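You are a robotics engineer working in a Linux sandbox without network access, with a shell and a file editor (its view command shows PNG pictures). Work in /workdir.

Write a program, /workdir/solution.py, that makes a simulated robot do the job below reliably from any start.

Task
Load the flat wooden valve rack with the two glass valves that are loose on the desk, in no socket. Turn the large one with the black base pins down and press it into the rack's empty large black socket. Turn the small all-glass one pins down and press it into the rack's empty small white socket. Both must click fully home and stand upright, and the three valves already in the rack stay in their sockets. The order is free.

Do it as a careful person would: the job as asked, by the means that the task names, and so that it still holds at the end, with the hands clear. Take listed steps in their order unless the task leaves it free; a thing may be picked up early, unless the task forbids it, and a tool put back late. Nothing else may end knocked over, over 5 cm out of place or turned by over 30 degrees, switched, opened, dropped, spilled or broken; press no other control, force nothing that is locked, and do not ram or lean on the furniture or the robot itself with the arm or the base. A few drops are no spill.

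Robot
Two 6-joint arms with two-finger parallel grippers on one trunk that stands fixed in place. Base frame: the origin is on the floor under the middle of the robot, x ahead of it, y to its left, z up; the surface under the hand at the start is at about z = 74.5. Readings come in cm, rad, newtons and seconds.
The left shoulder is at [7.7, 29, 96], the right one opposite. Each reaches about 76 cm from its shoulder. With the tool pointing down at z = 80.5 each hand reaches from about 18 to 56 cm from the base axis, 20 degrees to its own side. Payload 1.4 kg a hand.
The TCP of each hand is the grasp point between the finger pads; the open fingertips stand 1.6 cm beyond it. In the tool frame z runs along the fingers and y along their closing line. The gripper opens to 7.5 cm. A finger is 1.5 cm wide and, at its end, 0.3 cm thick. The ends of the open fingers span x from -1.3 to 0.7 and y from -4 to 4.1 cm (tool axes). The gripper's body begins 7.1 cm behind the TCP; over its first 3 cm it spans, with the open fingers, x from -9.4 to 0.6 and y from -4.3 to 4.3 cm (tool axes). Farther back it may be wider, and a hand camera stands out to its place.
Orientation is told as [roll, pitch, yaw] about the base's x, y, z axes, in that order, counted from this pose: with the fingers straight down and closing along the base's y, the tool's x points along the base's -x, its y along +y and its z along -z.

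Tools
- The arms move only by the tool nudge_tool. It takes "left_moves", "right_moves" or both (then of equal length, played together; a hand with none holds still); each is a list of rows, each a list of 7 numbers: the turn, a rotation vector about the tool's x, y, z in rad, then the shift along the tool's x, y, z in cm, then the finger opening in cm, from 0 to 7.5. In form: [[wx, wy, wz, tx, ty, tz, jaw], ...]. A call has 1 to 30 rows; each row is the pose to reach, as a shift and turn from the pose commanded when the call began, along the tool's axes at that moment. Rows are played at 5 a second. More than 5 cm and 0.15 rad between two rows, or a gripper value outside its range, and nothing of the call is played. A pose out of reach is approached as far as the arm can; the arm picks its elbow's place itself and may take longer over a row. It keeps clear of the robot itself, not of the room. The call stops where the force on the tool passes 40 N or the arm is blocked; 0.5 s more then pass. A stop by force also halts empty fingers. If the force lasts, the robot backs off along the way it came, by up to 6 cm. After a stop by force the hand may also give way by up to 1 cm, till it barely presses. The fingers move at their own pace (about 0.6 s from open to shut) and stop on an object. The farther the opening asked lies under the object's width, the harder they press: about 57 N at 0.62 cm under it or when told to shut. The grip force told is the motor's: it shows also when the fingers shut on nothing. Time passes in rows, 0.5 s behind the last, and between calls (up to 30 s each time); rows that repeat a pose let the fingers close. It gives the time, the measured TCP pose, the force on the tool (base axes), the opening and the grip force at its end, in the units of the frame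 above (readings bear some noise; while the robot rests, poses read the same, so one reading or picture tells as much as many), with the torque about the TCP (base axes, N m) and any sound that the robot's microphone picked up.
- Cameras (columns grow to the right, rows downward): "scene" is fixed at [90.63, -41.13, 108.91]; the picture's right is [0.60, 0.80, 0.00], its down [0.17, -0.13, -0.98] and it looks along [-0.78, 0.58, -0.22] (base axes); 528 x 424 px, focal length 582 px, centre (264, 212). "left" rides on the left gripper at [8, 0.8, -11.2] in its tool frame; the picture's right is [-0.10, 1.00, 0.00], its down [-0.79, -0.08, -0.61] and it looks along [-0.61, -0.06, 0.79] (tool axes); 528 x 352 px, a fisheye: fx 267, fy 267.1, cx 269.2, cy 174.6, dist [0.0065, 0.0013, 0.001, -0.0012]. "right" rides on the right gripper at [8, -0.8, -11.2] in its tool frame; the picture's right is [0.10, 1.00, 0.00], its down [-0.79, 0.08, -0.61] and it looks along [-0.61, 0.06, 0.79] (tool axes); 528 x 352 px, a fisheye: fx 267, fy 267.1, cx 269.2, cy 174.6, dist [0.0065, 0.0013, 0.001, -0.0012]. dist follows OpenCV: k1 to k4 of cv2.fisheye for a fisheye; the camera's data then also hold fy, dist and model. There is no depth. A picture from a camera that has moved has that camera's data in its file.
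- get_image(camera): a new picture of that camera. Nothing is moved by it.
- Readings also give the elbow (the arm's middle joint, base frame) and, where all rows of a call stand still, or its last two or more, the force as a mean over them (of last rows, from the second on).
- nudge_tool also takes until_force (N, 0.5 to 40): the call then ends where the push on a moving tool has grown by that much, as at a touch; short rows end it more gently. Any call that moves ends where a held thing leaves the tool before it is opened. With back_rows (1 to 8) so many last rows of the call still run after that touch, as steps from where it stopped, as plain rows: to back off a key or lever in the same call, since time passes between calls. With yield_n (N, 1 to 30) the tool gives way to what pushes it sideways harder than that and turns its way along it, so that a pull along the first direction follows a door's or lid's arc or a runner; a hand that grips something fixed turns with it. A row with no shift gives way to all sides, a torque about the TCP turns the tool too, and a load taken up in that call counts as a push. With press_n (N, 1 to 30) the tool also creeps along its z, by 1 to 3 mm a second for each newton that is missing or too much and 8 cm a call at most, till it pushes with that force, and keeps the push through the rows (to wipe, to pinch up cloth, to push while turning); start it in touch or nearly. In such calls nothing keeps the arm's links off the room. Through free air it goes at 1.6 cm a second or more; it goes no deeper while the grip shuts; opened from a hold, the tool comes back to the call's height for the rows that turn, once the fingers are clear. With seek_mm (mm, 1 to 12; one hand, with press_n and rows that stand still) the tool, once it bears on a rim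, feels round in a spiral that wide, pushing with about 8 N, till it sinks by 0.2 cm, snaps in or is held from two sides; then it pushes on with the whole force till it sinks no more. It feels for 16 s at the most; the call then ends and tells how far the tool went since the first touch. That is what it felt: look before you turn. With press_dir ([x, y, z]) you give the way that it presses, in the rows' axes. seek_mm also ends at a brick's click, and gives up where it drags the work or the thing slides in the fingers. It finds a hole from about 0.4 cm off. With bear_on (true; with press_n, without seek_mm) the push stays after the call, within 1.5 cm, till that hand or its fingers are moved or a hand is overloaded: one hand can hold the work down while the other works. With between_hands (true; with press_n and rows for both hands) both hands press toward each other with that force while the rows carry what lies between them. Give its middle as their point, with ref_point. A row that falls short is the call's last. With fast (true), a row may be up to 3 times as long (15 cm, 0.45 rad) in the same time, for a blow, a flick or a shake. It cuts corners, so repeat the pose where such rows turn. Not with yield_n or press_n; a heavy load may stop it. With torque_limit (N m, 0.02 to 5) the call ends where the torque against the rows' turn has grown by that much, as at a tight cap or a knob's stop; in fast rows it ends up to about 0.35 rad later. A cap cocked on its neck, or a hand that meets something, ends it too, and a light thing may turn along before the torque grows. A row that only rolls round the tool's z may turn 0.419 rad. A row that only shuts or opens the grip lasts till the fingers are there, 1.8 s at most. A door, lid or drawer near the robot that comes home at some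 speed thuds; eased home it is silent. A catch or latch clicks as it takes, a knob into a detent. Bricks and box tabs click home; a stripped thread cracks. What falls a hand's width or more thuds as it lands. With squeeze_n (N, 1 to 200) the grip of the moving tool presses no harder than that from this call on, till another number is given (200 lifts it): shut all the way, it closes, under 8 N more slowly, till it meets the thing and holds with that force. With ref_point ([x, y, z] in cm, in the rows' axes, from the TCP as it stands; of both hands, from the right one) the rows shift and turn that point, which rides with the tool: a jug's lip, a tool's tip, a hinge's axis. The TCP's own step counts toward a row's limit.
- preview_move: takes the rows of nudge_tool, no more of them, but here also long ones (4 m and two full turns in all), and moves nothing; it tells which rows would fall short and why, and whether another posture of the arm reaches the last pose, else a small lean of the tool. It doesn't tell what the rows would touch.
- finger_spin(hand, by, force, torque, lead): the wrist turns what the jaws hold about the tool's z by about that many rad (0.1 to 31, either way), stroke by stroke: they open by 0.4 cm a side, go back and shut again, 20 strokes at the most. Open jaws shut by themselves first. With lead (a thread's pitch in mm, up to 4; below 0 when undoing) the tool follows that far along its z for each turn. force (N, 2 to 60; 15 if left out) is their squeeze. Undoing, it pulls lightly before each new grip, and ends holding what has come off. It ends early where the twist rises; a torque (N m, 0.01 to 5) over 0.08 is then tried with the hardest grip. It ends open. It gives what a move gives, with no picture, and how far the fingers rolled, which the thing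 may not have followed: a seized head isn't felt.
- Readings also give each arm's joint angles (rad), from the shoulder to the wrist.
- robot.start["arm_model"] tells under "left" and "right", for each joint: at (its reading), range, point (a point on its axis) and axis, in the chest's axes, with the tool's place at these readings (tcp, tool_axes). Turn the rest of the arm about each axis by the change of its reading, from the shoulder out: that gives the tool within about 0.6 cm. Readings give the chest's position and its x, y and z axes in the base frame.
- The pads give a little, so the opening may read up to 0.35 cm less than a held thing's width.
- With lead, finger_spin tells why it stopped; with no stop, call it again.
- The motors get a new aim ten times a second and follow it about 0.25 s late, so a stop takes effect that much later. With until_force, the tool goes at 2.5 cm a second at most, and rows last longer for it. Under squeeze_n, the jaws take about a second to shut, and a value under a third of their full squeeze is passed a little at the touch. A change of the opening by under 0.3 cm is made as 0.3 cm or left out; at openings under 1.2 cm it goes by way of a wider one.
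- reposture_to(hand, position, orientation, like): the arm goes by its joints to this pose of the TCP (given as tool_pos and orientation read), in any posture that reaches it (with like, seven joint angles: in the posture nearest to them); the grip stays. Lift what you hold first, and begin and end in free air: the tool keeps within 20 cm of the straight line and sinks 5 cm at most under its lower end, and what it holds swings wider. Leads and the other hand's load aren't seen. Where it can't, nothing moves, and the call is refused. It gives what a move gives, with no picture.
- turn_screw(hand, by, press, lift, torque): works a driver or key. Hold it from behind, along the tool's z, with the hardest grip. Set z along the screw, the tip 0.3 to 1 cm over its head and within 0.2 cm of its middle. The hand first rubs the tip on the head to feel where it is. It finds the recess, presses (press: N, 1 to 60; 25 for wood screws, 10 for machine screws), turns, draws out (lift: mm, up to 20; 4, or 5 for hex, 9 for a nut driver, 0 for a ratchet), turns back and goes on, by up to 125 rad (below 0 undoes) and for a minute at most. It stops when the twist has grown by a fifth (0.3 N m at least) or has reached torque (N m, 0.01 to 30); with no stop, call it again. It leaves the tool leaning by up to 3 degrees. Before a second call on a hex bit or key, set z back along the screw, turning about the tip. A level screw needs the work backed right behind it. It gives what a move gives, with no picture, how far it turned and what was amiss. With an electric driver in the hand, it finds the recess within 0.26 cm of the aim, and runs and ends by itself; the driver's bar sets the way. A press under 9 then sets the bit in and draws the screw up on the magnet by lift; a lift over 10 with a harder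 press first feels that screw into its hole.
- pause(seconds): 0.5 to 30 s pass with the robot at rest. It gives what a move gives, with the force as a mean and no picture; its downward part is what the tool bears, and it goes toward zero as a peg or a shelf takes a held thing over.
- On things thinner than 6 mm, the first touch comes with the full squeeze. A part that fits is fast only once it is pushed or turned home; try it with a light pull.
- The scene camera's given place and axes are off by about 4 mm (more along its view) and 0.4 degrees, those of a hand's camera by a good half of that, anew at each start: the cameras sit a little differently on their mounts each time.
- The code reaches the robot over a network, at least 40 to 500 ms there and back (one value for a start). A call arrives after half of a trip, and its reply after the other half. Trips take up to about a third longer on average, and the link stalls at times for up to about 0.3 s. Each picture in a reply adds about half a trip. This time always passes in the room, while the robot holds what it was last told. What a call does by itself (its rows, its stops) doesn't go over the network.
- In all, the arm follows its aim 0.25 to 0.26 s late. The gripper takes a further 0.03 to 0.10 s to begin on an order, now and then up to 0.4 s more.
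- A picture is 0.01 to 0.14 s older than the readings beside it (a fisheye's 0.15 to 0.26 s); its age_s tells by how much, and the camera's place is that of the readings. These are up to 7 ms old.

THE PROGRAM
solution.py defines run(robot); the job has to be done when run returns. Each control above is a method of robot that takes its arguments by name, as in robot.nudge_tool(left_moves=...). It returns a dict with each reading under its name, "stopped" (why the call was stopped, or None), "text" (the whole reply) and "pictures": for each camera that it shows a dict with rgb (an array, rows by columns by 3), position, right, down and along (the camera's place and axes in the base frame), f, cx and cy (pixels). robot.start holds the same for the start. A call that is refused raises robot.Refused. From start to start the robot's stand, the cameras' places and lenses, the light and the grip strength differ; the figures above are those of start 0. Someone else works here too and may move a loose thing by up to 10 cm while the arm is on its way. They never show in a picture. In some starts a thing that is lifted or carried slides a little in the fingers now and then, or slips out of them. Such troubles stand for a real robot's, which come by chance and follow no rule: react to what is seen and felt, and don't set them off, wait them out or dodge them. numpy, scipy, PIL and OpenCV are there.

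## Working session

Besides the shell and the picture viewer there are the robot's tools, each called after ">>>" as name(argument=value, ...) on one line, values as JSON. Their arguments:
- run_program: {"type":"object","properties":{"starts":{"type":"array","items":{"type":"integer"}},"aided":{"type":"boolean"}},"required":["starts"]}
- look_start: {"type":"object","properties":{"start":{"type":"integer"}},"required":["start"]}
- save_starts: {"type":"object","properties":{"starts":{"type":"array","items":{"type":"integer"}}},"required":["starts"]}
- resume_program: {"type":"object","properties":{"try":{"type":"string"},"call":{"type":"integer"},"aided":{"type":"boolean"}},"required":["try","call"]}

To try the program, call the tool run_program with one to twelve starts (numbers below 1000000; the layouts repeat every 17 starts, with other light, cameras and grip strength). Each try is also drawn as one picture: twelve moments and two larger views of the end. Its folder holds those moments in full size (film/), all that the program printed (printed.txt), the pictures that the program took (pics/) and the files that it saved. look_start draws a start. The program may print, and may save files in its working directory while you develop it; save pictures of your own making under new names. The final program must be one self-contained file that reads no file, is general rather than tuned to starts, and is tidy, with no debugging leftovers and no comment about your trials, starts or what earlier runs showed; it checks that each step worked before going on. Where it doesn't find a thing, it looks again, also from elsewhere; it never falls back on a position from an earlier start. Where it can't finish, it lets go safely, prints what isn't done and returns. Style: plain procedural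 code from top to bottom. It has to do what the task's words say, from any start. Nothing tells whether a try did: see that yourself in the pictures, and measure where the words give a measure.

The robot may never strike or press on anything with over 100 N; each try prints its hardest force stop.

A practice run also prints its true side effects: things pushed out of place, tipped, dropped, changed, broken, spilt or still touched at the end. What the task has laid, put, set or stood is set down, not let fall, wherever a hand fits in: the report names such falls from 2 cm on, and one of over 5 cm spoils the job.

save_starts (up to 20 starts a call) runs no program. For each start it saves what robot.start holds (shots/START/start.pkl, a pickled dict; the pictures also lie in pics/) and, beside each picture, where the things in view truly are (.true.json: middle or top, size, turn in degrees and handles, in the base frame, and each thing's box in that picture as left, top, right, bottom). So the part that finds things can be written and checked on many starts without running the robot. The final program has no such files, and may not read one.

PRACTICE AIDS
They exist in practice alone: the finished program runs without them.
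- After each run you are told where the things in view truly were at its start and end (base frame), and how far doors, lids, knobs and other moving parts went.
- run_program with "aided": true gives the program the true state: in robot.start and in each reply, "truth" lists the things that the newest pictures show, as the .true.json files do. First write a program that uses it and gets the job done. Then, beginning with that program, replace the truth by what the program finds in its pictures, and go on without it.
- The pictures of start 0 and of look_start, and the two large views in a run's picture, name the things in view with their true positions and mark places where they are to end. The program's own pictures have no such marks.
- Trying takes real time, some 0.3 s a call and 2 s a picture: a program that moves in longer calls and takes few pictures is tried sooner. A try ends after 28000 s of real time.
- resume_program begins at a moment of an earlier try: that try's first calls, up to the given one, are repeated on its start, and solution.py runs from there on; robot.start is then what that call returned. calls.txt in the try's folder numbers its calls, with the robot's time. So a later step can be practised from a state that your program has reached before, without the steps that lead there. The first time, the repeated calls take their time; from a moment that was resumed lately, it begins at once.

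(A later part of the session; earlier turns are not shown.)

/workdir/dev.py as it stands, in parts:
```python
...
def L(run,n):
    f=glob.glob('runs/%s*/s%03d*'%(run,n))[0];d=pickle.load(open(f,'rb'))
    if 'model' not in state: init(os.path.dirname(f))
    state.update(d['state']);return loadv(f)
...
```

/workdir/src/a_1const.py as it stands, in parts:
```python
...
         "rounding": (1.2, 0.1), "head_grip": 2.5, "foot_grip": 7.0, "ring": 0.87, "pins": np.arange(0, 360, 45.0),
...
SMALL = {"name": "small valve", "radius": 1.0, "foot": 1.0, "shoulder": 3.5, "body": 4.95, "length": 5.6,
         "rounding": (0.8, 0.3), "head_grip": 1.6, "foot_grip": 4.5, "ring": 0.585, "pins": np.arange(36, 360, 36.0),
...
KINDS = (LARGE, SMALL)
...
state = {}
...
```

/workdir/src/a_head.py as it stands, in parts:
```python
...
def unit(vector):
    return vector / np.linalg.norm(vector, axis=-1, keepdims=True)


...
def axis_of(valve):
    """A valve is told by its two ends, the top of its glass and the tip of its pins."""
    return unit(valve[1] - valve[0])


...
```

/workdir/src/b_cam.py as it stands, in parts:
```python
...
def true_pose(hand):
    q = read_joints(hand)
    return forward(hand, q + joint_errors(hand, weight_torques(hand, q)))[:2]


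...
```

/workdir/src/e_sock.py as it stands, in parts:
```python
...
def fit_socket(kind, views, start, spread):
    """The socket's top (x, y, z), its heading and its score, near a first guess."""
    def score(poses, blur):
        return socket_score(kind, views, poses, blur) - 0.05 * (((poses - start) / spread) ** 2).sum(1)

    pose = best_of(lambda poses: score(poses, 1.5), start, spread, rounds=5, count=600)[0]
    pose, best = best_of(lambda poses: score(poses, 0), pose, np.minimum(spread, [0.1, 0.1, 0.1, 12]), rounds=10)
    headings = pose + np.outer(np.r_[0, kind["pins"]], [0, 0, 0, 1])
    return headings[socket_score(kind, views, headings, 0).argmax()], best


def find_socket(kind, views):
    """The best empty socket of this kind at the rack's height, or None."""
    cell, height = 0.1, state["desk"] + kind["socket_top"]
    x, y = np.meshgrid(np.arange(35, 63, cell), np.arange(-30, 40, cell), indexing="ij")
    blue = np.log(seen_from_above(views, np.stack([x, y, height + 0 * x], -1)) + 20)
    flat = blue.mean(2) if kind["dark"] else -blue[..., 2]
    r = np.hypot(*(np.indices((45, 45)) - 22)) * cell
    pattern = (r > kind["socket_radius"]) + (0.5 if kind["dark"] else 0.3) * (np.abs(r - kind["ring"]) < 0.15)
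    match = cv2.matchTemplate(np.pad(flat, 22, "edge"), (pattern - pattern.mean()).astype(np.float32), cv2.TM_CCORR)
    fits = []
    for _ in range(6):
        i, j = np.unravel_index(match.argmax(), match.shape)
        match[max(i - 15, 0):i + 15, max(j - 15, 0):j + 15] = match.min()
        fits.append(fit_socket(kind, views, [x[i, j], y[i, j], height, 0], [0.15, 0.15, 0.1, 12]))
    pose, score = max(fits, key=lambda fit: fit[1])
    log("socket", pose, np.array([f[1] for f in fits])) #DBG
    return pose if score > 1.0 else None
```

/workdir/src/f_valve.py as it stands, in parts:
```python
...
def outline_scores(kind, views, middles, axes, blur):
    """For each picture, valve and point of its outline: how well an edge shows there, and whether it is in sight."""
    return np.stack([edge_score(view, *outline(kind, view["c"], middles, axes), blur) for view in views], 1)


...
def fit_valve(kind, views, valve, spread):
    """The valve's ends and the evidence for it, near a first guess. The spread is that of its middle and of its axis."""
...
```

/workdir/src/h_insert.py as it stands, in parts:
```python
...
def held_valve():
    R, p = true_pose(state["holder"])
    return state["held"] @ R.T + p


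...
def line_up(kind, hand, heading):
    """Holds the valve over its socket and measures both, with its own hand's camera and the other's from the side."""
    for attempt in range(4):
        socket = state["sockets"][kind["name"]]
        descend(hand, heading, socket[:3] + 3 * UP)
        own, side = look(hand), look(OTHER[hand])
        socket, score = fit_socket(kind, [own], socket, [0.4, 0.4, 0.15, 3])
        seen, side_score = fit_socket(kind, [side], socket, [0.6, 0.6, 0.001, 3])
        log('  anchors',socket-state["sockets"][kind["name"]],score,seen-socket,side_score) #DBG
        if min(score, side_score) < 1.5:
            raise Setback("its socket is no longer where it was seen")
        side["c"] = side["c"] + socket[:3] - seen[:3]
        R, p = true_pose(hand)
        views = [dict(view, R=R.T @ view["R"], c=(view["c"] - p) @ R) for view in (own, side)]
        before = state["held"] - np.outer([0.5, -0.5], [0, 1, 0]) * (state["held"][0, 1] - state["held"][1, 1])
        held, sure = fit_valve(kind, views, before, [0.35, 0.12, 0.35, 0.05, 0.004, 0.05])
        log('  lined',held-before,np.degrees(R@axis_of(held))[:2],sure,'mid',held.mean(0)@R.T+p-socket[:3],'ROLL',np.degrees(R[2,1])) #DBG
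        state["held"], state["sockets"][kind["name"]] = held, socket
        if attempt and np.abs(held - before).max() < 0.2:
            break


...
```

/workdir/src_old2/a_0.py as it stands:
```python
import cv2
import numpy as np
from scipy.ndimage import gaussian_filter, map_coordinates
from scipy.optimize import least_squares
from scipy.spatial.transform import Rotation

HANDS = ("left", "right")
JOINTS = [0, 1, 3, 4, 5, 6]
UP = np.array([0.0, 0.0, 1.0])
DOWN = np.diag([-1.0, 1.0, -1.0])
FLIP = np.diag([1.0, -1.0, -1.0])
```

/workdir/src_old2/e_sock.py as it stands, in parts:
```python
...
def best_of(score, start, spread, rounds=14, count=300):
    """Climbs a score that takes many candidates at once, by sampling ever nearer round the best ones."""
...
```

View /workdir/v/a.png

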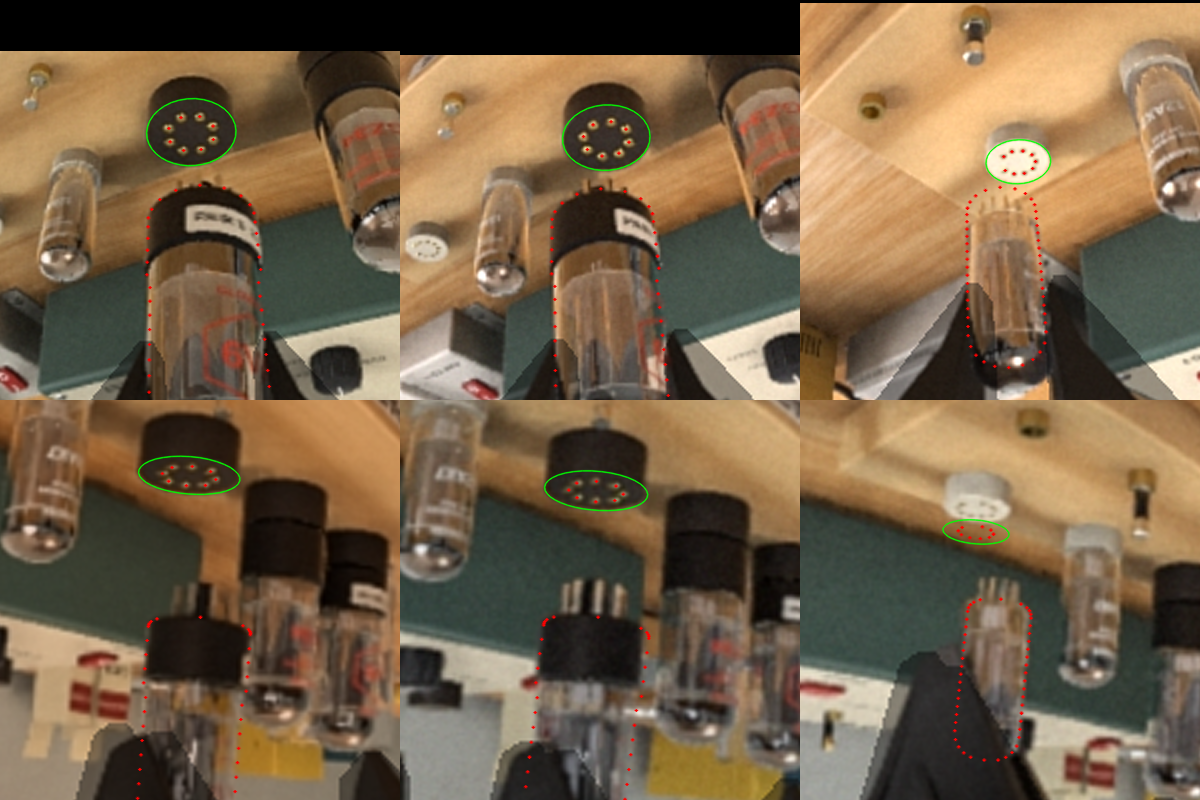

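```bash
cd /workdir; python - <<'E'
s=open('src/h_insert.py').read()
s=s.replace('[0.6, 0.6, 0.001, 3]','[0.6, 0.6, 0.6, 3]').replace('< 1.5:','< 4:').replace('''        side["c"] = side["c"] + socket[:3] - seen[:3]
''','''        ray = unit(seen[:3] - side["c"])
        side["c"] = side["c"] + np.cross(ray, np.cross(socket[:3] - seen[:3], ray))
''')
open('src/h_insert.py','w').write(s)
s=open('src/e_sock.py').read()
s=s.replace('rounds=5, count=600','rounds=5, count=1000').replace('score > 1.0','score > 3.5')
open('src/e_sock.py','w').write(s)
E
cat >> dev.py <<'E'
def lineup(run,n,k):
    own,side=L(run,n),L(run,n+1);socket=state['sockets'][k['name']]
    s,sc=fit_socket(k,[own],socket,[.4,.4,.15,3]);s2,sc2=fit_socket(k,[side],s,[.6,.6,.6,3]);ray=unit(s2[:3]-side['c']);side['c']=side['c']+np.cross(ray,np.cross(s[:3]-s2[:3],ray))
    R,p=true_pose(own['hand']);views=[dict(v,R=R.T@v['R'],c=(v['c']-p)@R) for v in(own,side)]
    held,sure=fit_valve(k,views,state['held']*[1,0,1],[0.35, 0.12, 0.35, 0.05, 0.004, 0.05]);V=held@R.T+p
    t=own['truth'].get('power valve' if k is LARGE else 'driver valve');T=own['truth']['right octal rack socket' if k is LARGE else 'right noval rack socket']
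    info=(n,'%.1f %.1f'%(sc,sc2),'err',V.mean(0)-s[:3]-(np.array(t['centre'])-T['centre']-[0,0,k['socket_height']/2]),'tilt %.1f'%np.degrees(np.arccos(-axis_of(V)[2])),t['tilt'],'%.2f'%sure)
    return views,held,info,(own,side,V,s)
E
cat > p13.py <<'E'
from dev import *
D={'l':[],'s':[]}
for run,ns,k in(('026_start1',(20,24),LARGE),('026_start0',(20,24),LARGE),('026_start0',(39,41,49),SMALL)):
  for n in ns:
    views,held,info,_=lineup(run,n,k);print(*info);D[k['name'][0]].append((views,held))
for run,n,k in(('026_start1',17,LARGE),('026_start0',17,LARGE),('026_start0',36,SMALL)):
    vs=[L(run,n),L(run,n+1)];D[k['name'][0]].append((vs,fit_valve(k,vs,held_valve(),[.4,.4,.4,.06,.06,.06])[0]))
def sc(k,views,valve):
    m,a=valve.mean(0),axis_of(valve)
    def f(c):
        t,s=outline_scores(k,views,m+c[:,:3],unit(a+c[:,3:]),0).sum((1,3));return t/(s+20)
    return best_of(f,np.zeros(6),[.08,.08,.08,.01,.01,.01],rounds=7,count=200)[1]
for k in KINDS:
  for key,ds in(('radius',(-.15,-.1,-.05,0,.05)),('foot',(-.1,-.05,0,.05)),('shoulder',(-.4,0,.4)),('body',(-.2,-.1,0,.1,.2)),('rounding0',(-.3,-.1,0,.2)),('rounding1',(-.1,0,.15,.3))):
    out=[]
    for d in ds:
        kk=dict(k)
        if key[-1] in '01': r=list(k['rounding']);r[int(key[-1])]+=d;kk['rounding']=r
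        else: kk[key]+=d
        out.append(np.mean([sc(kk,*x) for x in D[k['name'][0]]]))
    print(k['name'][0],key,ds,np.round(out,3).tolist())
E
python p13.py
```

```text
20 17.0 13.1 err [-0.    0.02  0.05] tilt 0.5 2 0.51
24 15.9 13.0 err [-0.03 -0.05  0.05] tilt 3.5 3 0.57
20 17.6 12.6 err [-0.08 -0.09  0.13] tilt 0.6 2 0.54
24 16.1 12.3 err [-0.1  -0.06  0.17] tilt 1.2 2 0.48
39 13.1 8.5 err [-0.07  0.03  0.02] tilt 0.4 2 0.58
41 12.8 8.3 err [-0.08  0.03  0.02] tilt 4.6 2 0.55
49 14.0 9.1 err [-1.6   1.54  0.32] tilt 6.7 5 0.30
l radius (-0.15, -0.1, -0.05, 0, 0.05) [0.863, 0.88, 0.927, 0.961, 0.965]
l foot (-0.1, -0.05, 0, 0.05) [0.915, 0.933, 0.961, 0.94]
l shoulder (-0.4, 0, 0.4) [0.948, 0.961, 0.961]
l body (-0.2, -0.1, 0, 0.1, 0.2) [0.934, 0.957, 0.961, 0.948, 0.938]
l rounding0 (-0.3, -0.1, 0, 0.2) [0.949, 0.961, 0.961, 0.954]
l rounding1 (-0.1, 0, 0.15, 0.3) [0.952, 0.961, 0.97, 0.936]
s radius (-0.15, -0.1, -0.05, 0, 0.05) [0.605, 0.656, 0.668, 0.721, 0.728]
s foot (-0.1, -0.05, 0, 0.05) [0.626, 0.684, 0.721, 0.714]
s shoulder (-0.4, 0, 0.4) [0.721, 0.721, 0.721]
s body (-0.2, -0.1, 0, 0.1, 0.2) [0.72, 0.721, 0.721, 0.699, 0.687]
s rounding0 (-0.3, -0.1, 0, 0.2) [0.695, 0.711, 0.721, 0.703]
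s rounding1 (-0.1, 0, 0.15, 0.3) [0.708, 0.721, 0.718, 0.711]
```

```bash
cd /workdir; ls; wc -l src/*; cat mk.sh; cat lg.sh
```

```text
c1.py
c2.py
c3.py
c4.py
dev.py
e1.py
e2.py
e3.py
e4.py
e4h.py
e5.py
e5h.py
e5p.py
e6.py
fit1.py
k1.py
k2.py
k3.py
k4.py
k5.py
k6.py
lg.sh
mk.sh
mont.py
o1.py
ov.py
p1.py
p10.py
p11.py
p12.py
p13.py
p2.py
p3.py
p4.py
p5.py
p6.py
p7.py
p8.py
p9.py
pics
runs
s1.py
shots
show_truth.py
solution.py
src
src_old1
src_old2
start0
t1.py
t2.py
t3.py
v
view.py
   22 src/a_0.py
   42 src/a_1const.py
  135 src/a_head.py
  118 src/b_cam.py
  101 src/c_cal.py
  144 src/d_move.py
   70 src/e_sock.py
   97 src/f_valve.py
  116 src/g_plan.py
   88 src/h_insert.py
  123 src/i_steps.py
   20 src/x_dbg.py
 1076 total
cat src/[a-i]_*.py src/x_dbg.py "$@" > solution.py
cat runs/$1*/log.txt | sed -e "s/stops so far: [0-9]*//; s/stopped in row/STOP/; s/the commanded pose is now the measured one//; s/  */ /g" | cut -c1-${3:-150} | tail -n ${2:-40}
```

```bash
cd /workdir; cat src/a_0.py src/a_1const.py src/a_head.py src/b_cam.py
```

```text
"""Loads the valve rack with the two loose valves.

The hand cameras are first calibrated on the desk's grain. Each valve is then picked up by its pin end, passed to
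the other hand, which takes it by the head, turned pins down, lined up over its socket by both cameras, swept
lightly over the socket until the hole catches it, and pressed until it clicks.
"""

from itertools import product

import cv2
import numpy as np
from scipy.ndimage import maximum_filter1d
from scipy.spatial import cKDTree
from scipy.spatial.transform import Rotation

HANDS = ("left", "right")
OTHER = {"left": "right", "right": "left"}
SIDE = {"left": 1, "right": -1}
JOINTS = [0, 1, 3, 4, 5, 6]
UP = np.array([0.0, 0.0, 1.0])
DOWN = np.diag([-1.0, 1.0, -1.0])

# The gripper in the tool frame (cm): a finger's corners as (x, outward from its pad, z), and the rigid parts.
FINGER = [(-0.3, 0, 1.7), (0.4, 0.3, 1.7), (0.7, 0, 0.0), (0.8, 1.2, -2.5), (0.8, 0, -7.1), (0.8, 2.9, -6.0),
          (-1.4, 0, 0.0), (-6.0, 0, -6.5), (-6.0, 2.9, -6.5)]
PALM = np.array([(x, y, z) for x in (-9.4, 0.6) for y in (-5.0, 5.0) for z in (-7.1, -20.0)])
CAMERA = np.array([(x, y, z) for x in (6.0, 10.0) for y in (-2.8, 2.8) for z in (-9.2, -13.2)])

# The joints' stiffness (N m per rad), and how far friction keeps each behind its aim (rad).
STIFFNESS = np.array([80.0, 80, 80, 10, 10, 10])
STICK = np.radians([0.2, 0.68, 0.36, 0.25, 0.25, 0.25])
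WIND_UP = np.radians([0.7, 0, 0, 0, 1.2, 1.2])

# Spread of an arm's errors: joint offsets, joint give (rad per N m), the camera mount's turn and shift; joint play.
ERROR_SPREAD = np.r_[np.radians([2, 2, 2, 3, 3, 3, 0.01, 0.15, 0.2, 0.6, 0.6, 0.6]), [0.004] * 3, [0.2] * 3]
PLAY_SPREAD = np.radians([0.15, 0.1, 0.1, 0.2, 0.2, 0.2])

# The desk in front of the robot, as a grid of cells.
DESK_HEIGHT, DESK_CORNER, DESK_CELLS, CELL = 74.5, np.array([18.0, -30.0]), (240, 560), 0.125

# Survey poses of the left hand (the right one's are mirrored): yaw, lean, sideways tip, x, y, z.
SURVEY = [(0, 0, 0, 34, 10, 95), (-70, 10, 0, 38, 9, 93), (35, 15, 0, 38, 12, 93), (-25, 25, 0, 48, 8, 94),
          (-100, 25, 0, 40, 2, 94), (-20, 15, 30, 40, 4, 95), (-40, 15, -30, 38, 12, 95)]

# The two kinds of valve and their sockets (cm). Lengths run along the valve from the top of its glass.
LARGE = {"name": "large valve", "radius": 1.5, "foot": 1.6, "shoulder": 6.0, "body": 8.05, "length": 9.4,
         "rounding": (1.2, 0.1), "head_grip": 2.5, "foot_grip": 7.0, "ring": 0.87, "pins": np.arange(0, 360, 45.0),
         "socket_radius": 1.64, "socket_top": 3.8, "socket_height": 1.6, "dark": True}
SMALL = {"name": "small valve", "radius": 1.0, "foot": 1.0, "shoulder": 3.5, "body": 4.95, "length": 5.6,
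         "rounding": (0.8, 0.3), "head_grip": 1.6, "foot_grip": 4.5, "ring": 0.585, "pins": np.arange(36, 360, 36.0),
         "socket_radius": 1.1, "socket_top": 3.1, "socket_height": 0.9, "dark": False}
KINDS = (LARGE, SMALL)

# Blocks to keep out of, measured from the large socket: along the rack, across it, and the height over the desk.
# They stand for the rack with its fuses, the row of seated valves, and whatever is behind the rack.
BLOCKS = [(-15, 15, -6, 3, 4.5), (-7, 14, -1.6, 1.6, 12.0), (-60, 60, 8, 60, 10.0), (16, 60, 1, 60, 11.0)]

state = {}


class Setback(Exception):
    """A step did not work out; the message says why."""


# ---------------------------------------------------------------- geometry

def turn(vector):
    return Rotation.from_rotvec(vector).as_matrix()


def turn_of(matrix):
    return Rotation.from_matrix(matrix).as_rotvec()


def about_z(degrees):
    return turn([0, 0, np.radians(degrees)])


def unit(vector):
    return vector / np.linalg.norm(vector, axis=-1, keepdims=True)


def heading_of(vector):
    return np.degrees(np.arctan2(vector[1], vector[0]))


def nearest_turn(matrix):
    u, _, v = np.linalg.svd(np.array(matrix, float))
    return u @ v


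def align(a, b):
    """The least turn that takes the direction a to the direction b."""
    normal = np.cross(a, b) + 1e-12
    return turn(unit(normal) * np.arctan2(np.linalg.norm(normal), np.dot(a, b)))


def axis_of(valve):
    """A valve is told by its two ends, the top of its glass and the tip of its pins."""
    return unit(valve[1] - valve[0])


def axes_along(axis):
    """Axes whose z is the given one and whose x points as far down as it can."""
    x = unit(np.cross(axis, np.cross([0.01, 0, -1.0], axis)))
    return np.stack([x, np.cross(axis, x), axis], 1)


def circle(radius, degrees):
    angles = np.radians(degrees)
    return np.stack([radius * np.cos(angles), radius * np.sin(angles), 0 * angles * radius], -1)


def filled(corners, spacing):
    """Points spread over a convex part."""
    shares = np.linspace(0, 1, int(8 / spacing) + 1)[:, None, None, None]
    points = (corners[:, None] * shares + corners[None] * (1 - shares)).reshape(-1, 3)
    return points[np.unique(np.round(points / spacing), axis=0, return_index=True)[1]]


def hand_parts(opening):
    """The corners of each part of a hand, in the tool frame."""
    fingers = [np.array([(x, side * (opening / 2 + out), z) for x, out, z in FINGER]) for side in (-1, 1)]
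    return fingers + [PALM, CAMERA]


def hand_points(opening, spacing=1.5):
    return np.vstack([np.vstack([part, filled(part, spacing)]) for part in hand_parts(opening)])


def leaning(yaw, lean):
    """Tool axes with the fingers down, leaning by `lean` degrees toward the heading `yaw`."""
    return about_z(yaw) @ turn([0, -np.radians(lean), 0]) @ DOWN


# ---------------------------------------------------------------- arms

def forward(hand, q):
    """Tool axes, TCP, and the points and axes of the six joints at the joint angles q."""
    model, chest = state["model"][hand], state["chest"]
    R, shift, points, axes = np.eye(3), np.zeros(3), [], []
    for angle, k in zip(q, JOINTS):
        axis, point = unit(np.array(model["axis"][k])), np.array(model["point"][k])
        points.append(R @ point + shift + chest)
        axes.append(R @ axis)
        step = turn(axis * (angle - model["at"][k]))
        shift, R = shift + R @ (point - step @ point), R @ step
    tool = nearest_turn(model["tool_axes"]).T
    return R @ tool, R @ model["tcp"] + shift + chest, np.array(points), np.array(axes)


def inverse(hand, R, p):
    """Joint angles for (arrays of) tool poses, and how far they stay from the joints' ends (rad)."""
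    model = state["model"][hand]
    P, A, at, ends = (np.array(model[k])[JOINTS] for k in ("point", "axis", "at", "range"))
    side, out = A[0, 2], np.cross(A[1], UP)
    wrist = P[4] + A[4] * np.dot(P[5] - P[4], A[4])
    chain = np.array([P[1], P[2], P[3], wrist]) - P[0]
    chain = np.c_[chain @ out, chain[:, 2]]
    links = np.diff(chain, axis=0)
    length, slope = np.linalg.norm(links, axis=1), np.arctan2(*links.T) % (2 * np.pi)
    slope[0] = np.arctan2(*links[0])
    W = p + R @ (np.array(model["tool_axes"]) @ (wrist - model["tcp"])) - P[0] - state["chest"]
    heading, z = np.arctan2(W[..., 1], W[..., 0]), R[..., 2]
    radial = np.stack([np.cos(heading), np.sin(heading), 0 * heading], -1)
    pitch = (np.arctan2((z * radial).sum(-1), z[..., 2]) + 1) % (2 * np.pi) - 1
    swing = np.arcsin(np.clip((z * np.cross(UP, radial)).sum(-1), -1, 1))
    r = np.hypot(W[..., 0], W[..., 1]) - length[2] * np.sin(pitch) - chain[0, 0]
    h = W[..., 2] - length[2] * np.cos(pitch) - chain[0, 1]
    cosine = (r * r + h * h - length[0] ** 2 - length[1] ** 2) / (2 * length[0] * length[1])
    bend = np.arccos(np.clip(cosine, -1, 1))
    lift = np.arctan2(r, h) - np.arctan2(length[1] * np.sin(bend), length[0] + length[1] * np.cos(bend))
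    x = radial * np.cos(pitch)[..., None] - UP * np.sin(pitch)[..., None]
    roll = np.arctan2((np.cross(x, R[..., 0]) * z).sum(-1), (x * R[..., 0]).sum(-1))
    q = np.stack([side * heading, at[1] + lift - slope[0], at[2] + bend - slope[1] + slope[0],
                  at[3] + pitch - lift - bend - slope[2] + slope[1], np.pi / 2 - side * swing, side * roll], -1)
    margin = np.minimum(np.minimum(q - ends[:, 0], ends[:, 1] - q).min(-1), bend - 0.2)
    return q, np.where(np.abs(cosine) < 1, margin, -np.abs(cosine))


def read_pose(hand):
    reading = state["reading"]
    R = Rotation.from_euler("xyz", reading[hand + "_orientation"]).as_matrix() @ DOWN
    return R, np.array(reading[hand + "_tool_pos"], float)


def read_joints(hand):
    """The joint angles that belong to the tool's reading, which is finer than the joints' own."""
    return inverse(hand, *read_pose(hand))[0]


def weight_torques(hand, q):
    """Rough torques (N m) that the arm's own weight puts on its joints."""
    R, _, P, A = forward(hand, q)
    masses = [(1, 1.4, (P[1] + P[2]) / 2), (2, 1.0, (P[2] + P[3]) / 2), (3, 0.5, P[4]), (5, 0.9, P[5] + 4 * R[:, 2])]
    return np.array([sum(-0.0981 * mass * A[j] @ np.cross(at - P[j], UP) for last, mass, at in masses if last >= j)
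                     for j in range(6)])


# ---------------------------------------------------------------- cameras

def project(view, points):
    """Pixels of base-frame points in a hand camera's picture."""
    X = (np.asarray(points, float) - view["c"]) @ view["R"]
    r = np.hypot(X[..., 0], X[..., 1]) + 1e-9
    angle = np.arctan2(r, X[..., 2])
    scale = angle * np.polyval(view["lens"], angle * angle) / r
    return view["centre"] + view["focal"] * X[..., :2] * scale[..., None]


def own_rays(view, pixels):
    """Rays through pixels, in the camera's own axes."""
    xy = (np.asarray(pixels, float) - view["centre"]) / view["focal"]
    bent = np.linalg.norm(xy, axis=-1, keepdims=True) + 1e-9
    angle = bent
    for _ in range(4):
        angle = bent / np.polyval(view["lens"], angle * angle)
    return np.concatenate([xy / bent * np.sin(angle), np.cos(angle)], -1)


def joint_errors(hand, load):
    errors = state["errors"][hand]
    return errors[:6] + errors[6:12] * load


def true_pose(hand):
    q = read_joints(hand)
    return forward(hand, q + joint_errors(hand, weight_torques(hand, q)))[:2]


def place_view(view):
    """Sets the camera's true place from the joint readings and what is known of their errors."""
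    hand = view["hand"]
    errors = state["errors"][hand]
    R, p, points, axes = forward(hand, view["q"] + joint_errors(hand, view["load"]) + view["play"])
    view["tool"] = R, p
    view["R"] = R @ turn(errors[12:15]) @ view["mount"][0]
    view["c"] = p + R @ (view["mount"][1] + errors[15:18])
    view["by_joint"] = np.vstack([axes.T, np.cross(axes, view["c"] - points).T])


def free_pixels(view):
    """Mask of the pixels that both grippers and the lens's rim leave free."""
    mask = np.zeros(view["rgb"].shape[:2], np.uint8)
    cv2.circle(mask, tuple(int(v) for v in view["centre"]), int(1.06 * view["focal"][0]), 1, -1)
    for hand in HANDS:
        R, p = true_pose(hand)
        for part in hand_parts(state["reading"][hand + "_opening"])[:3 if hand == view["hand"] else 4]:
            points = filled(part, 1.5)
            points = np.vstack([part, points]) @ R.T + p
            points = points[unit(points - view["c"]) @ view["R"][:, 2] > 0.3]
            if len(points):
                cv2.fillPoly(mask, [cv2.convexHull(project(view, points).astype(np.int32))], 0)
    return cv2.erode(mask, np.ones((7, 7), np.uint8)).astype(np.float32)


def make_view(hand, picture):
    R, p = read_pose(hand)
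    q = read_joints(hand)
    axes = nearest_turn([picture["right"], picture["down"], picture["along"]]).T
    view = {"hand": hand, "q": q, "load": weight_torques(hand, q), "play": np.zeros(6),
            "mount": (R.T @ axes, R.T @ (picture["position"] - p)), "rgb": np.asarray(picture["rgb"], np.float32),
            "centre": np.array([picture["cx"], picture["cy"]]) - 0.5, "focal": np.array([picture["f"], picture["fy"]]),
            "lens": np.r_[np.array(picture["dist"])[::-1], 1.0]}
    place_view(view)
    view["free"] = free_pixels(view)
    return view


def look(hand):
    return make_view(hand, state["robot"].get_image(camera=hand)["pictures"][hand])


def sample(image, pixels):
    """An image's values at arrays of pixels."""
    flat = np.asarray(pixels, np.float32).reshape(-1, 2)
    padded = np.resize(flat, (len(flat) // 1000 + 1, 1000, 2))
    values = cv2.remap(image, padded, None, cv2.INTER_LINEAR, borderMode=cv2.BORDER_CONSTANT)
    return values.reshape((-1,) + image.shape[2:])[:len(flat)].reshape(pixels.shape[:-1] + image.shape[2:])


def edge_map(view, blur=0):
    """Per pixel, how strong an edge is and (as a doubled angle) which way it runs."""
    if ("edges", blur) not in view:
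        image = cv2.GaussianBlur(np.log(view["rgb"] + 25), (0, 0), 0.7)
        image = image - 0.5 * image.mean(2, keepdims=True)
        dx, dy = (cv2.Sobel(image, cv2.CV_32F, *order, scale=1 / 8) for order in ((1, 0), (0, 1)))
        doubled = np.dstack([(dx * dx - dy * dy).sum(2), (2 * dx * dy).sum(2)])
        strength = np.sqrt((dx * dx + dy * dy).sum(2, keepdims=True)) + 1e-6
        edges = doubled / strength ** 2 * np.log1p(strength / 0.02) * view["free"][..., None]
        view["edges", blur] = cv2.GaussianBlur(edges, (0, 0), blur) if blur else edges
    return view["edges", blur]


def edge_score(view, points, normals, blur=0):
    """How well an edge runs through each point, across its normal, and how far each point is in sight."""
    pixels = project(view, points)
    n = unit(project(view, points + 0.05 * normals) - pixels)
    doubled = np.stack([n[..., 0] ** 2 - n[..., 1] ** 2, 2 * n[..., 0] * n[..., 1]], -1)
    on, off = ((sample(edge_map(view, blur), pixels + out * n) * doubled).sum(-1) for out in (0, 3 + 2 * blur))
    return on - 0.5 * np.maximum(off, 0), sample(view["free"], pixels)


def best_of(score, start, spread, rounds=14, count=300):
    """Climbs a score that takes many candidates at once, by sampling ever nearer round the best ones."""
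    random = np.random.default_rng(0)
    best, shape = np.array(start, float), np.diag(spread)
    middle = best
    for _ in range(rounds):
        candidates = np.vstack([best, middle, middle + random.normal(size=(count, len(best))) @ shape])
        scores = score(candidates)
        elite = candidates[np.argsort(-scores)[:count // 8]]
        best, middle = elite[0], elite.mean(0)
        shape = np.linalg.cholesky(0.3 * shape.T @ shape + np.cov(elite.T)).T
    return best, scores.max()
```

```bash
cd /workdir; cat src/c_cal.py src/d_move.py src/e_sock.py
```

```text
# ---------------------------------------------------------------- calibration on the desk's grain

def desk_points(cells):
    cells = np.asarray(cells, float)
    return np.concatenate([DESK_CORNER + cells * CELL, np.full(cells.shape[:-1] + (1,), state["desk"])], -1)


def grain_map(view):
    """The picture laid flat on the desk, with only its fine pattern left, and where that is valid."""
    points = desk_points(np.stack(np.indices(DESK_CELLS), -1))
    pixels = project(view, points).astype(np.float32)
    valid = cv2.remap(cv2.erode(view["free"].astype(np.uint8), np.ones((5, 5))), pixels, None, cv2.INTER_NEAREST)
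    valid &= unit(view["c"] - points)[..., 2] > 0.45
    flat = cv2.remap(np.log(view["rgb"].mean(2) + 10), pixels, None, cv2.INTER_CUBIC, borderMode=cv2.BORDER_REPLICATE)
    fine = cv2.GaussianBlur(flat, (0, 0), 0.9) - cv2.GaussianBlur(flat, (0, 0), 4)
    return fine / np.sqrt(cv2.GaussianBlur(fine * fine, (0, 0), 6) + 0.005 ** 2) * valid, valid


def match_grain(first, second, reach):
    """Patches of one grain map found again in another: both places and a weight matrix for each."""
    half, found = 18, []
    padded = np.pad(second[0], reach)
    whole = [cv2.erode(valid, np.ones((2 * half, 2 * half), np.uint8), borderValue=0) for _, valid in (first, second)]
    for i in range(half, DESK_CELLS[0] - half, 24):
        for j in range(half, DESK_CELLS[1] - half, 30):
            if not (whole[0][i, j] and second[1][i, j]):
                continue
            score = cv2.matchTemplate(padded[i - half:i + half + 2 * reach + 1, j - half:j + half + 2 * reach + 1],
                                      first[0][i - half:i + half + 1, j - half:j + half + 1], cv2.TM_CCORR)
            score /= (2 * half + 1) ** 2
            a, b = np.unravel_index(score.argmax(), score.shape)
            if score[a, b] < 0.25 or min(a, b) < 1 or max(a, b) >= 2 * reach:
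                continue
            s = score[a - 1:a + 2, b - 1:b + 2].astype(float)
            cross = (s[2, 2] + s[0, 0] - s[0, 2] - s[2, 0]) / 4
            bend = -np.array([[s[0, 1] + s[2, 1] - 2 * s[1, 1], cross], [cross, s[1, 0] + s[1, 2] - 2 * s[1, 1]]])
            if np.linalg.eigvalsh(bend)[0] > 1e-3:
                shift = np.array([a, b]) - reach + np.linalg.solve(bend, [s[2, 1] - s[0, 1], s[1, 2] - s[1, 0]]) / 2
                found.append([i, j, i + shift[0], j + shift[1], *np.linalg.cholesky(bend).T.ravel()])
    if len(found) < 8:
        return np.zeros((0, 8))
    found = np.array(found)
    warp, agree = cv2.estimateAffine2D(found[:, :2].copy(), found[:, 2:4].copy(), ransacReprojThreshold=3)
    if warp is None or agree.sum() < 8 or np.abs(warp[:, :2] - np.eye(2)).max() > 0.2:
        return np.zeros((0, 8))
    return found[agree.ravel() > 0]


def desk_hits(view, rays, column, size):
    """Where rays meet the desk, and the derivatives of that by all unknowns of the calibration."""
    d = rays @ view["R"].T
    reach = (state["desk"] - view["c"][2]) / d[:, 2]
    along = np.eye(3)[:2] - (d[:, :2] / d[:, 2:])[:, :, None] * UP
    by_turn = along @ np.cross(np.eye(3)[None], (d * reach[:, None])[:, None]).transpose(0, 2, 1)
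    by_joint = np.concatenate([by_turn, along], 2) @ view["by_joint"]
    J = np.zeros((len(d), 2, size))
    first = 18 * HANDS.index(view["hand"])
    J[:, :, first:first + 18] = np.concatenate(
        [by_joint, by_joint * view["load"], by_turn @ view["tool"][0], along @ view["tool"][0]], 2)
    J[:, :, 36] = d[:, :2] / d[:, 2:]
    J[:, :, column:column + 6] = by_joint
    return view["c"][:2] + d[:, :2] * reach[:, None], J


def calibrate(views, reaches):
    """Fits the joints' and camera mounts' errors so that all pictures agree on the desk's grain.
    Returns the number of patches that each picture shares with the others."""
    size = 37 + 6 * len(views)
    spread = np.r_[ERROR_SPREAD, ERROR_SPREAD, 0.15, np.tile(PLAY_SPREAD, len(views))]
    expected = np.r_[np.zeros(36), DESK_HEIGHT, np.zeros(size - 37)]
    for reach in reaches:
        maps = [grain_map(view) for view in views]
        links, shared = [], np.zeros(len(views), int)
        for i in range(len(views)):
            for j in range(i):
                found = match_grain(maps[i], maps[j], reach)
                if len(found):
                    rays = [own_rays(views[k], project(views[k], desk_points(found[:, c:c + 2])))
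                            for k, c in ((i, 0), (j, 2))]
                    links.append((i, j, *rays, found[:, 4:].reshape(-1, 2, 2) / 0.03))
                    shared[[i, j]] += len(found)
        for soft in np.geomspace(reach, 1.5, 8):
            x = np.r_[state["errors"]["left"], state["errors"]["right"], state["desk"],
                      np.ravel([view["play"] for view in views])]
            H, g = np.diag(spread ** -2), (x - expected) / spread ** 2
            for i, j, rays_i, rays_j, weight in links:
                a, Ja = desk_hits(views[i], rays_i, 37 + 6 * i, size)
                b, Jb = desk_hits(views[j], rays_j, 37 + 6 * j, size)
                miss = (weight @ (a - b)[..., None])[..., 0]
                trust = 1 / (1 + (miss * miss).sum(1) / soft ** 2)
                J = (weight @ (Ja - Jb) * trust[:, None, None]).reshape(-1, size)
                H += J.T @ J
                g += J.T @ (miss * trust[:, None]).ravel()
            x -= np.linalg.solve(H, g)
            state["errors"], state["desk"] = {"left": x[:18], "right": x[18:36]}, x[36]
            for view, play in zip(views, x[37:].reshape(-1, 6)):
                view["play"] = play
                place_view(view)
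    return shared


# ---------------------------------------------------------------- moving

def rack_axes():
    """Level directions along the rack (from the small socket to the large one) and across it, away from the robot."""
    along = unit(np.r_[(state["sockets"][LARGE["name"]] - state["sockets"][SMALL["name"]])[:2], 0])
    return along, np.cross(along, UP) * np.sign(along[1])


def ground(points, margin):
    """The height of whatever stands under each point or within a margin of it."""
    if not state["sockets"]:
        return np.full(points.shape[:-1], state["desk"] + 10)
    heights = np.zeros(points.shape[:-1])
    u, v = ((points - state["sockets"][LARGE["name"]][:3]) @ axis for axis in rack_axes())
    for u0, u1, v0, v1, top in BLOCKS:
        heights = np.maximum(heights, top * ((u > u0 - margin) & (u < u1 + margin) & (v > v0 - margin) & (v < v1 + margin)))
    for valve in state["loose"].values():
        for spot in np.linspace(*valve, 5):
            near = np.linalg.norm((points - spot)[..., :2], axis=-1) < 1.6 + margin
            heights = np.maximum(heights, (valve[:, 2].max() + 1 - state["desk"]) * near)
    return state["desk"] + heights


def headroom(points, margin):
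    return (points[..., 2] - ground(points, margin)).min(-1)


def carried_points(hand):
    """The hand and the valve in it, in the tool frame."""
    points = hand_points(state["reading"][hand + "_opening"])
    if state["holder"] != hand:
        return points
    rings = state["held"][:, None] + circle(1.5, np.arange(0, 360, 60)) @ axes_along(axis_of(state["held"])).T
    return np.vstack([points, *rings])


def as_read(hand, R, p):
    """The joint readings at which the tool truly has the given pose."""
    q = inverse(hand, R, p)[0]
    return q - joint_errors(hand, weight_torques(hand, q))


def play(hand, aims, **options):
    """Aims the motors at each of the joint vectors in turn. False if the move was stopped."""
    R, p = forward(hand, state["aim"][hand])[:2]
    moves = [[float(v) for v in (*turn_of(R.T @ Rk), *(R.T @ (pk - p)), state["jaw"][hand])]
             for Rk, pk in (forward(hand, q)[:2] for q in aims)]
    reading = state["reading"] = state["robot"].nudge_tool(**{hand + "_moves": moves}, **options)
    state["aim"][hand] = read_joints(hand) if reading["stopped"] else aims[-1]
    state["clicked"] |= "snap" in str(reading.get("heard"))
    trace(hand, options, moves) #DBG
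    if state["holder"] and reading[state["holder"] + "_opening"] < 1.2:
        state["holder"] = None
        raise Setback("the valve slipped out of the fingers")
    return not reading["stopped"]


def set_jaw(hand, opening, **options):
    state["jaw"][hand] = opening
    play(hand, [state["aim"][hand]] * 3, **options)
    return state["reading"][hand + "_opening"]


def spring(hand, q, force):
    """How far beyond q the motors must aim for the tool to press straight down with this force."""
    _, p, points, axes = forward(hand, q + joint_errors(hand, weight_torques(hand, q)))
    return np.cross(axes, p - points) @ UP * -force / 100 / STIFFNESS


def drive(hand, goals, force=0.0):
    """Takes the joints through the goals, aiming ahead by their friction and pressing down with a force."""
    aims, at = [], state["aim"][hand]
    for goal in goals:
        state["lead"][hand] = np.clip(state["lead"][hand] + 15 * (goal - state["goal"][hand]), -STICK, STICK)
        aim = goal + state["lead"][hand] + spring(hand, goal, force)
        (R0, p0), (R1, p1) = forward(hand, at)[:2], forward(hand, aim)[:2]
        count = int(max(np.linalg.norm(p1 - p0) / 4.5, np.linalg.norm(turn_of(R0.T @ R1)) / 0.135)) + 1
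        aims += [at + (aim - at) * (k + 1) / count for k in range(count)]
        state["goal"][hand], at = goal, aim
    batches = [aims[first:first + 29] for first in range(0, len(aims), 29)]
    return all(play(hand, batch + batch[-1:]) for batch in batches)


def follow(hand, path, step):
    """Follows a function from [0, 1] to joint readings through free air, in rows of about `step` cm."""
    shares = np.linspace(0, 1, 21)
    poses = [forward(hand, path(s))[:2] for s in shares]
    effort = [max(np.linalg.norm(b[1] - a[1]) / step, np.linalg.norm(turn_of(a[0].T @ b[0])) / min(0.12, 0.06 * step))
              for a, b in zip(poses, poses[1:])]
    spent = np.r_[0, np.cumsum(np.array(effort) + 1e-9)]
    eased = np.interp(np.linspace(0, 1, int(1.3 * spent[-1]) + 3)[1:], [0, 0.2, 0.7, 1], [0, 0.15, 0.85, 1])
    state["goal"][hand] = read_joints(hand)
    if not drive(hand, [path(s) for s in np.interp(eased * spent[-1], spent, shares)]):
        raise Setback(f"the {hand} arm was stopped on its way")
    if np.abs(state["aim"][hand] - read_joints(hand)).max() > 0.1:
        log('FAR',np.degrees(state["aim"][hand] - read_joints(hand))) #DBG
        state["aim"][hand] = read_joints(hand)


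def move(hand, R, p, step=2.0, within=None):
    """Moves the tool in a straight line; with `within` (cm), corrects until it is that near."""
    for _ in range(5 if within else 1):
        R0, p0 = true_pose(hand)
        w = turn_of(R0.T @ R)
        follow(hand, lambda s: as_read(hand, R0 @ turn(s * w), p0 + s * (p - p0)), step)
        R1, p1 = true_pose(hand)
        if within and max(np.linalg.norm(p1 - p), 7 * np.linalg.norm(turn_of(R1.T @ R))) < within:
            break


def travel(hand, R, p, step=3.5):
    """Moves the tool by its joints, lifted on the way over all that stands on the desk."""
    q0, q1 = inverse(hand, *true_pose(hand))[0], inverse(hand, R, p)[0]
    shares, points = np.linspace(0, 1, 21), carried_points(hand)
    poses = [forward(hand, q0 + s * (q1 - q0))[:2] for s in shares]
    lifts = maximum_filter1d([max(0, 2 - headroom(points @ Rk.T + pk, 2.0)) for Rk, pk in poses], 3)
    lifts[[0, -1]] = 0

    def path(s):
        Rk, pk = forward(hand, q0 + s * (q1 - q0))[:2]
        return as_read(hand, Rk, pk + UP * np.interp(s, shares, lifts))

    follow(hand, path, step)


def back_off(hand, distance):
    R, p = true_pose(hand)
    move(hand, R, p - distance * R[:, 2], step=1.5)


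def park(hand):
    travel(hand, leaning(0, 10), np.array([30.0, 36.0 * SIDE[hand], 100.0]))


def survey(hand, poses, shift=(0, 3, 0)):
    """Takes pictures of the desk and the rack from many sides."""
    views, side = [], SIDE[hand]
    for yaw, lean, tip, x, y, z in poses:
        travel(hand, leaning(side * yaw, lean) @ turn([np.radians(side * tip), 0, 0]), np.array([x, side * y, z]) + shift)
        views.append(look(hand))
    park(hand)
    return views


# ---------------------------------------------------------------- finding the sockets

def seen_from_above(views, points):
    """The pictures laid onto level points and averaged."""
    total, weights = 0, 1e-9
    for view in views:
        pixels, offset = project(view, points), view["c"] - points
        weight = sample(view["free"], pixels) * unit(offset)[..., 2] ** 4 / (offset ** 2).sum(-1)
        total, weights = total + sample(view["rgb"], pixels) * weight[..., None], weights + weight
    return (total / weights[..., None]).astype(np.float32)


def socket_outline(kind, camera, tops):
    """Points on the rim and round the near side of the foot of sockets, with their normals as a camera sees them."""
    outward = circle(1, heading_of(camera - tops[0]) + np.r_[np.arange(0, 360, 20), np.arange(-80, 81, 20)])
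    points = tops[:, None] + kind["socket_radius"] * outward - kind["socket_height"] * np.outer(np.arange(27) >= 18, UP)
    return points, unit(np.cross(np.cross(UP, outward), camera - points))


def socket_score(kind, views, poses, blur):
    """How well a socket's outline and its ring of brass contacts show at each of the poses (x, y, z, heading)."""
    pitch = kind["pins"][1] - kind["pins"][0]
    angles = poses[:, 3:] + kind["pins"]
    spots = np.stack([circle(kind["ring"] * scale, angles + shift)
                      for scale, shift in ((1, 0), (1, pitch / 2), (1, -pitch / 2), (0.66, 0), (1.34, 0))])
    total, weights = np.zeros(len(poses)), 1e-9
    for view in views:
        offset = view["c"] - poses[0, :3]
        if sample(view["free"], project(view, poses[0, :3] + circle(kind["ring"], kind["pins"]))).all():
            channel = view["rgb"][..., :2].mean(2) if kind["dark"] else -view["rgb"][..., 2]
            values = sample(cv2.GaussianBlur(channel, (0, 0), 0.6 + blur / 2), project(view, poses[:, None, :3] + spots))
            contrast = values[0] - values[1:].mean(0)
            edges = edge_score(view, *socket_outline(kind, view["c"], poses[:, :3]), blur)[0].mean(1)
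            weight = max(unit(offset)[2], 0) / (offset @ offset)
            total += weight * ((np.sign(contrast) * np.sqrt(np.abs(contrast))).mean(1) + 4 * edges)
            weights += weight
    return total / weights


def fit_socket(kind, views, start, spread):
    """The socket's top (x, y, z), its heading and its score, near a first guess."""
    def score(poses, blur):
        return socket_score(kind, views, poses, blur) - 0.05 * (((poses - start) / spread) ** 2).sum(1)

    pose = best_of(lambda poses: score(poses, 1.5), start, spread, rounds=5, count=1000)[0]
    pose, best = best_of(lambda poses: score(poses, 0), pose, np.minimum(spread, [0.1, 0.1, 0.1, 12]), rounds=10)
    headings = pose + np.outer(np.r_[0, kind["pins"]], [0, 0, 0, 1])
    return headings[socket_score(kind, views, headings, 0).argmax()], best


def find_socket(kind, views):
    """The best empty socket of this kind at the rack's height, or None."""
    cell, height = 0.1, state["desk"] + kind["socket_top"]
    x, y = np.meshgrid(np.arange(35, 63, cell), np.arange(-30, 40, cell), indexing="ij")
    blue = np.log(seen_from_above(views, np.stack([x, y, height + 0 * x], -1)) + 20)
    flat = blue.mean(2) if kind["dark"] else -blue[..., 2]
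    r = np.hypot(*(np.indices((45, 45)) - 22)) * cell
    pattern = (r > kind["socket_radius"]) + (0.5 if kind["dark"] else 0.3) * (np.abs(r - kind["ring"]) < 0.15)
    match = cv2.matchTemplate(np.pad(flat, 22, "edge"), (pattern - pattern.mean()).astype(np.float32), cv2.TM_CCORR)
    fits = []
    for _ in range(6):
        i, j = np.unravel_index(match.argmax(), match.shape)
        match[max(i - 15, 0):i + 15, max(j - 15, 0):j + 15] = match.min()
        fits.append(fit_socket(kind, views, [x[i, j], y[i, j], height, 0], [0.15, 0.15, 0.1, 12]))
    pose, score = max(fits, key=lambda fit: fit[1])
    log("socket", pose, np.array([f[1] for f in fits])) #DBG
    return pose if score > 3.5 else None
```

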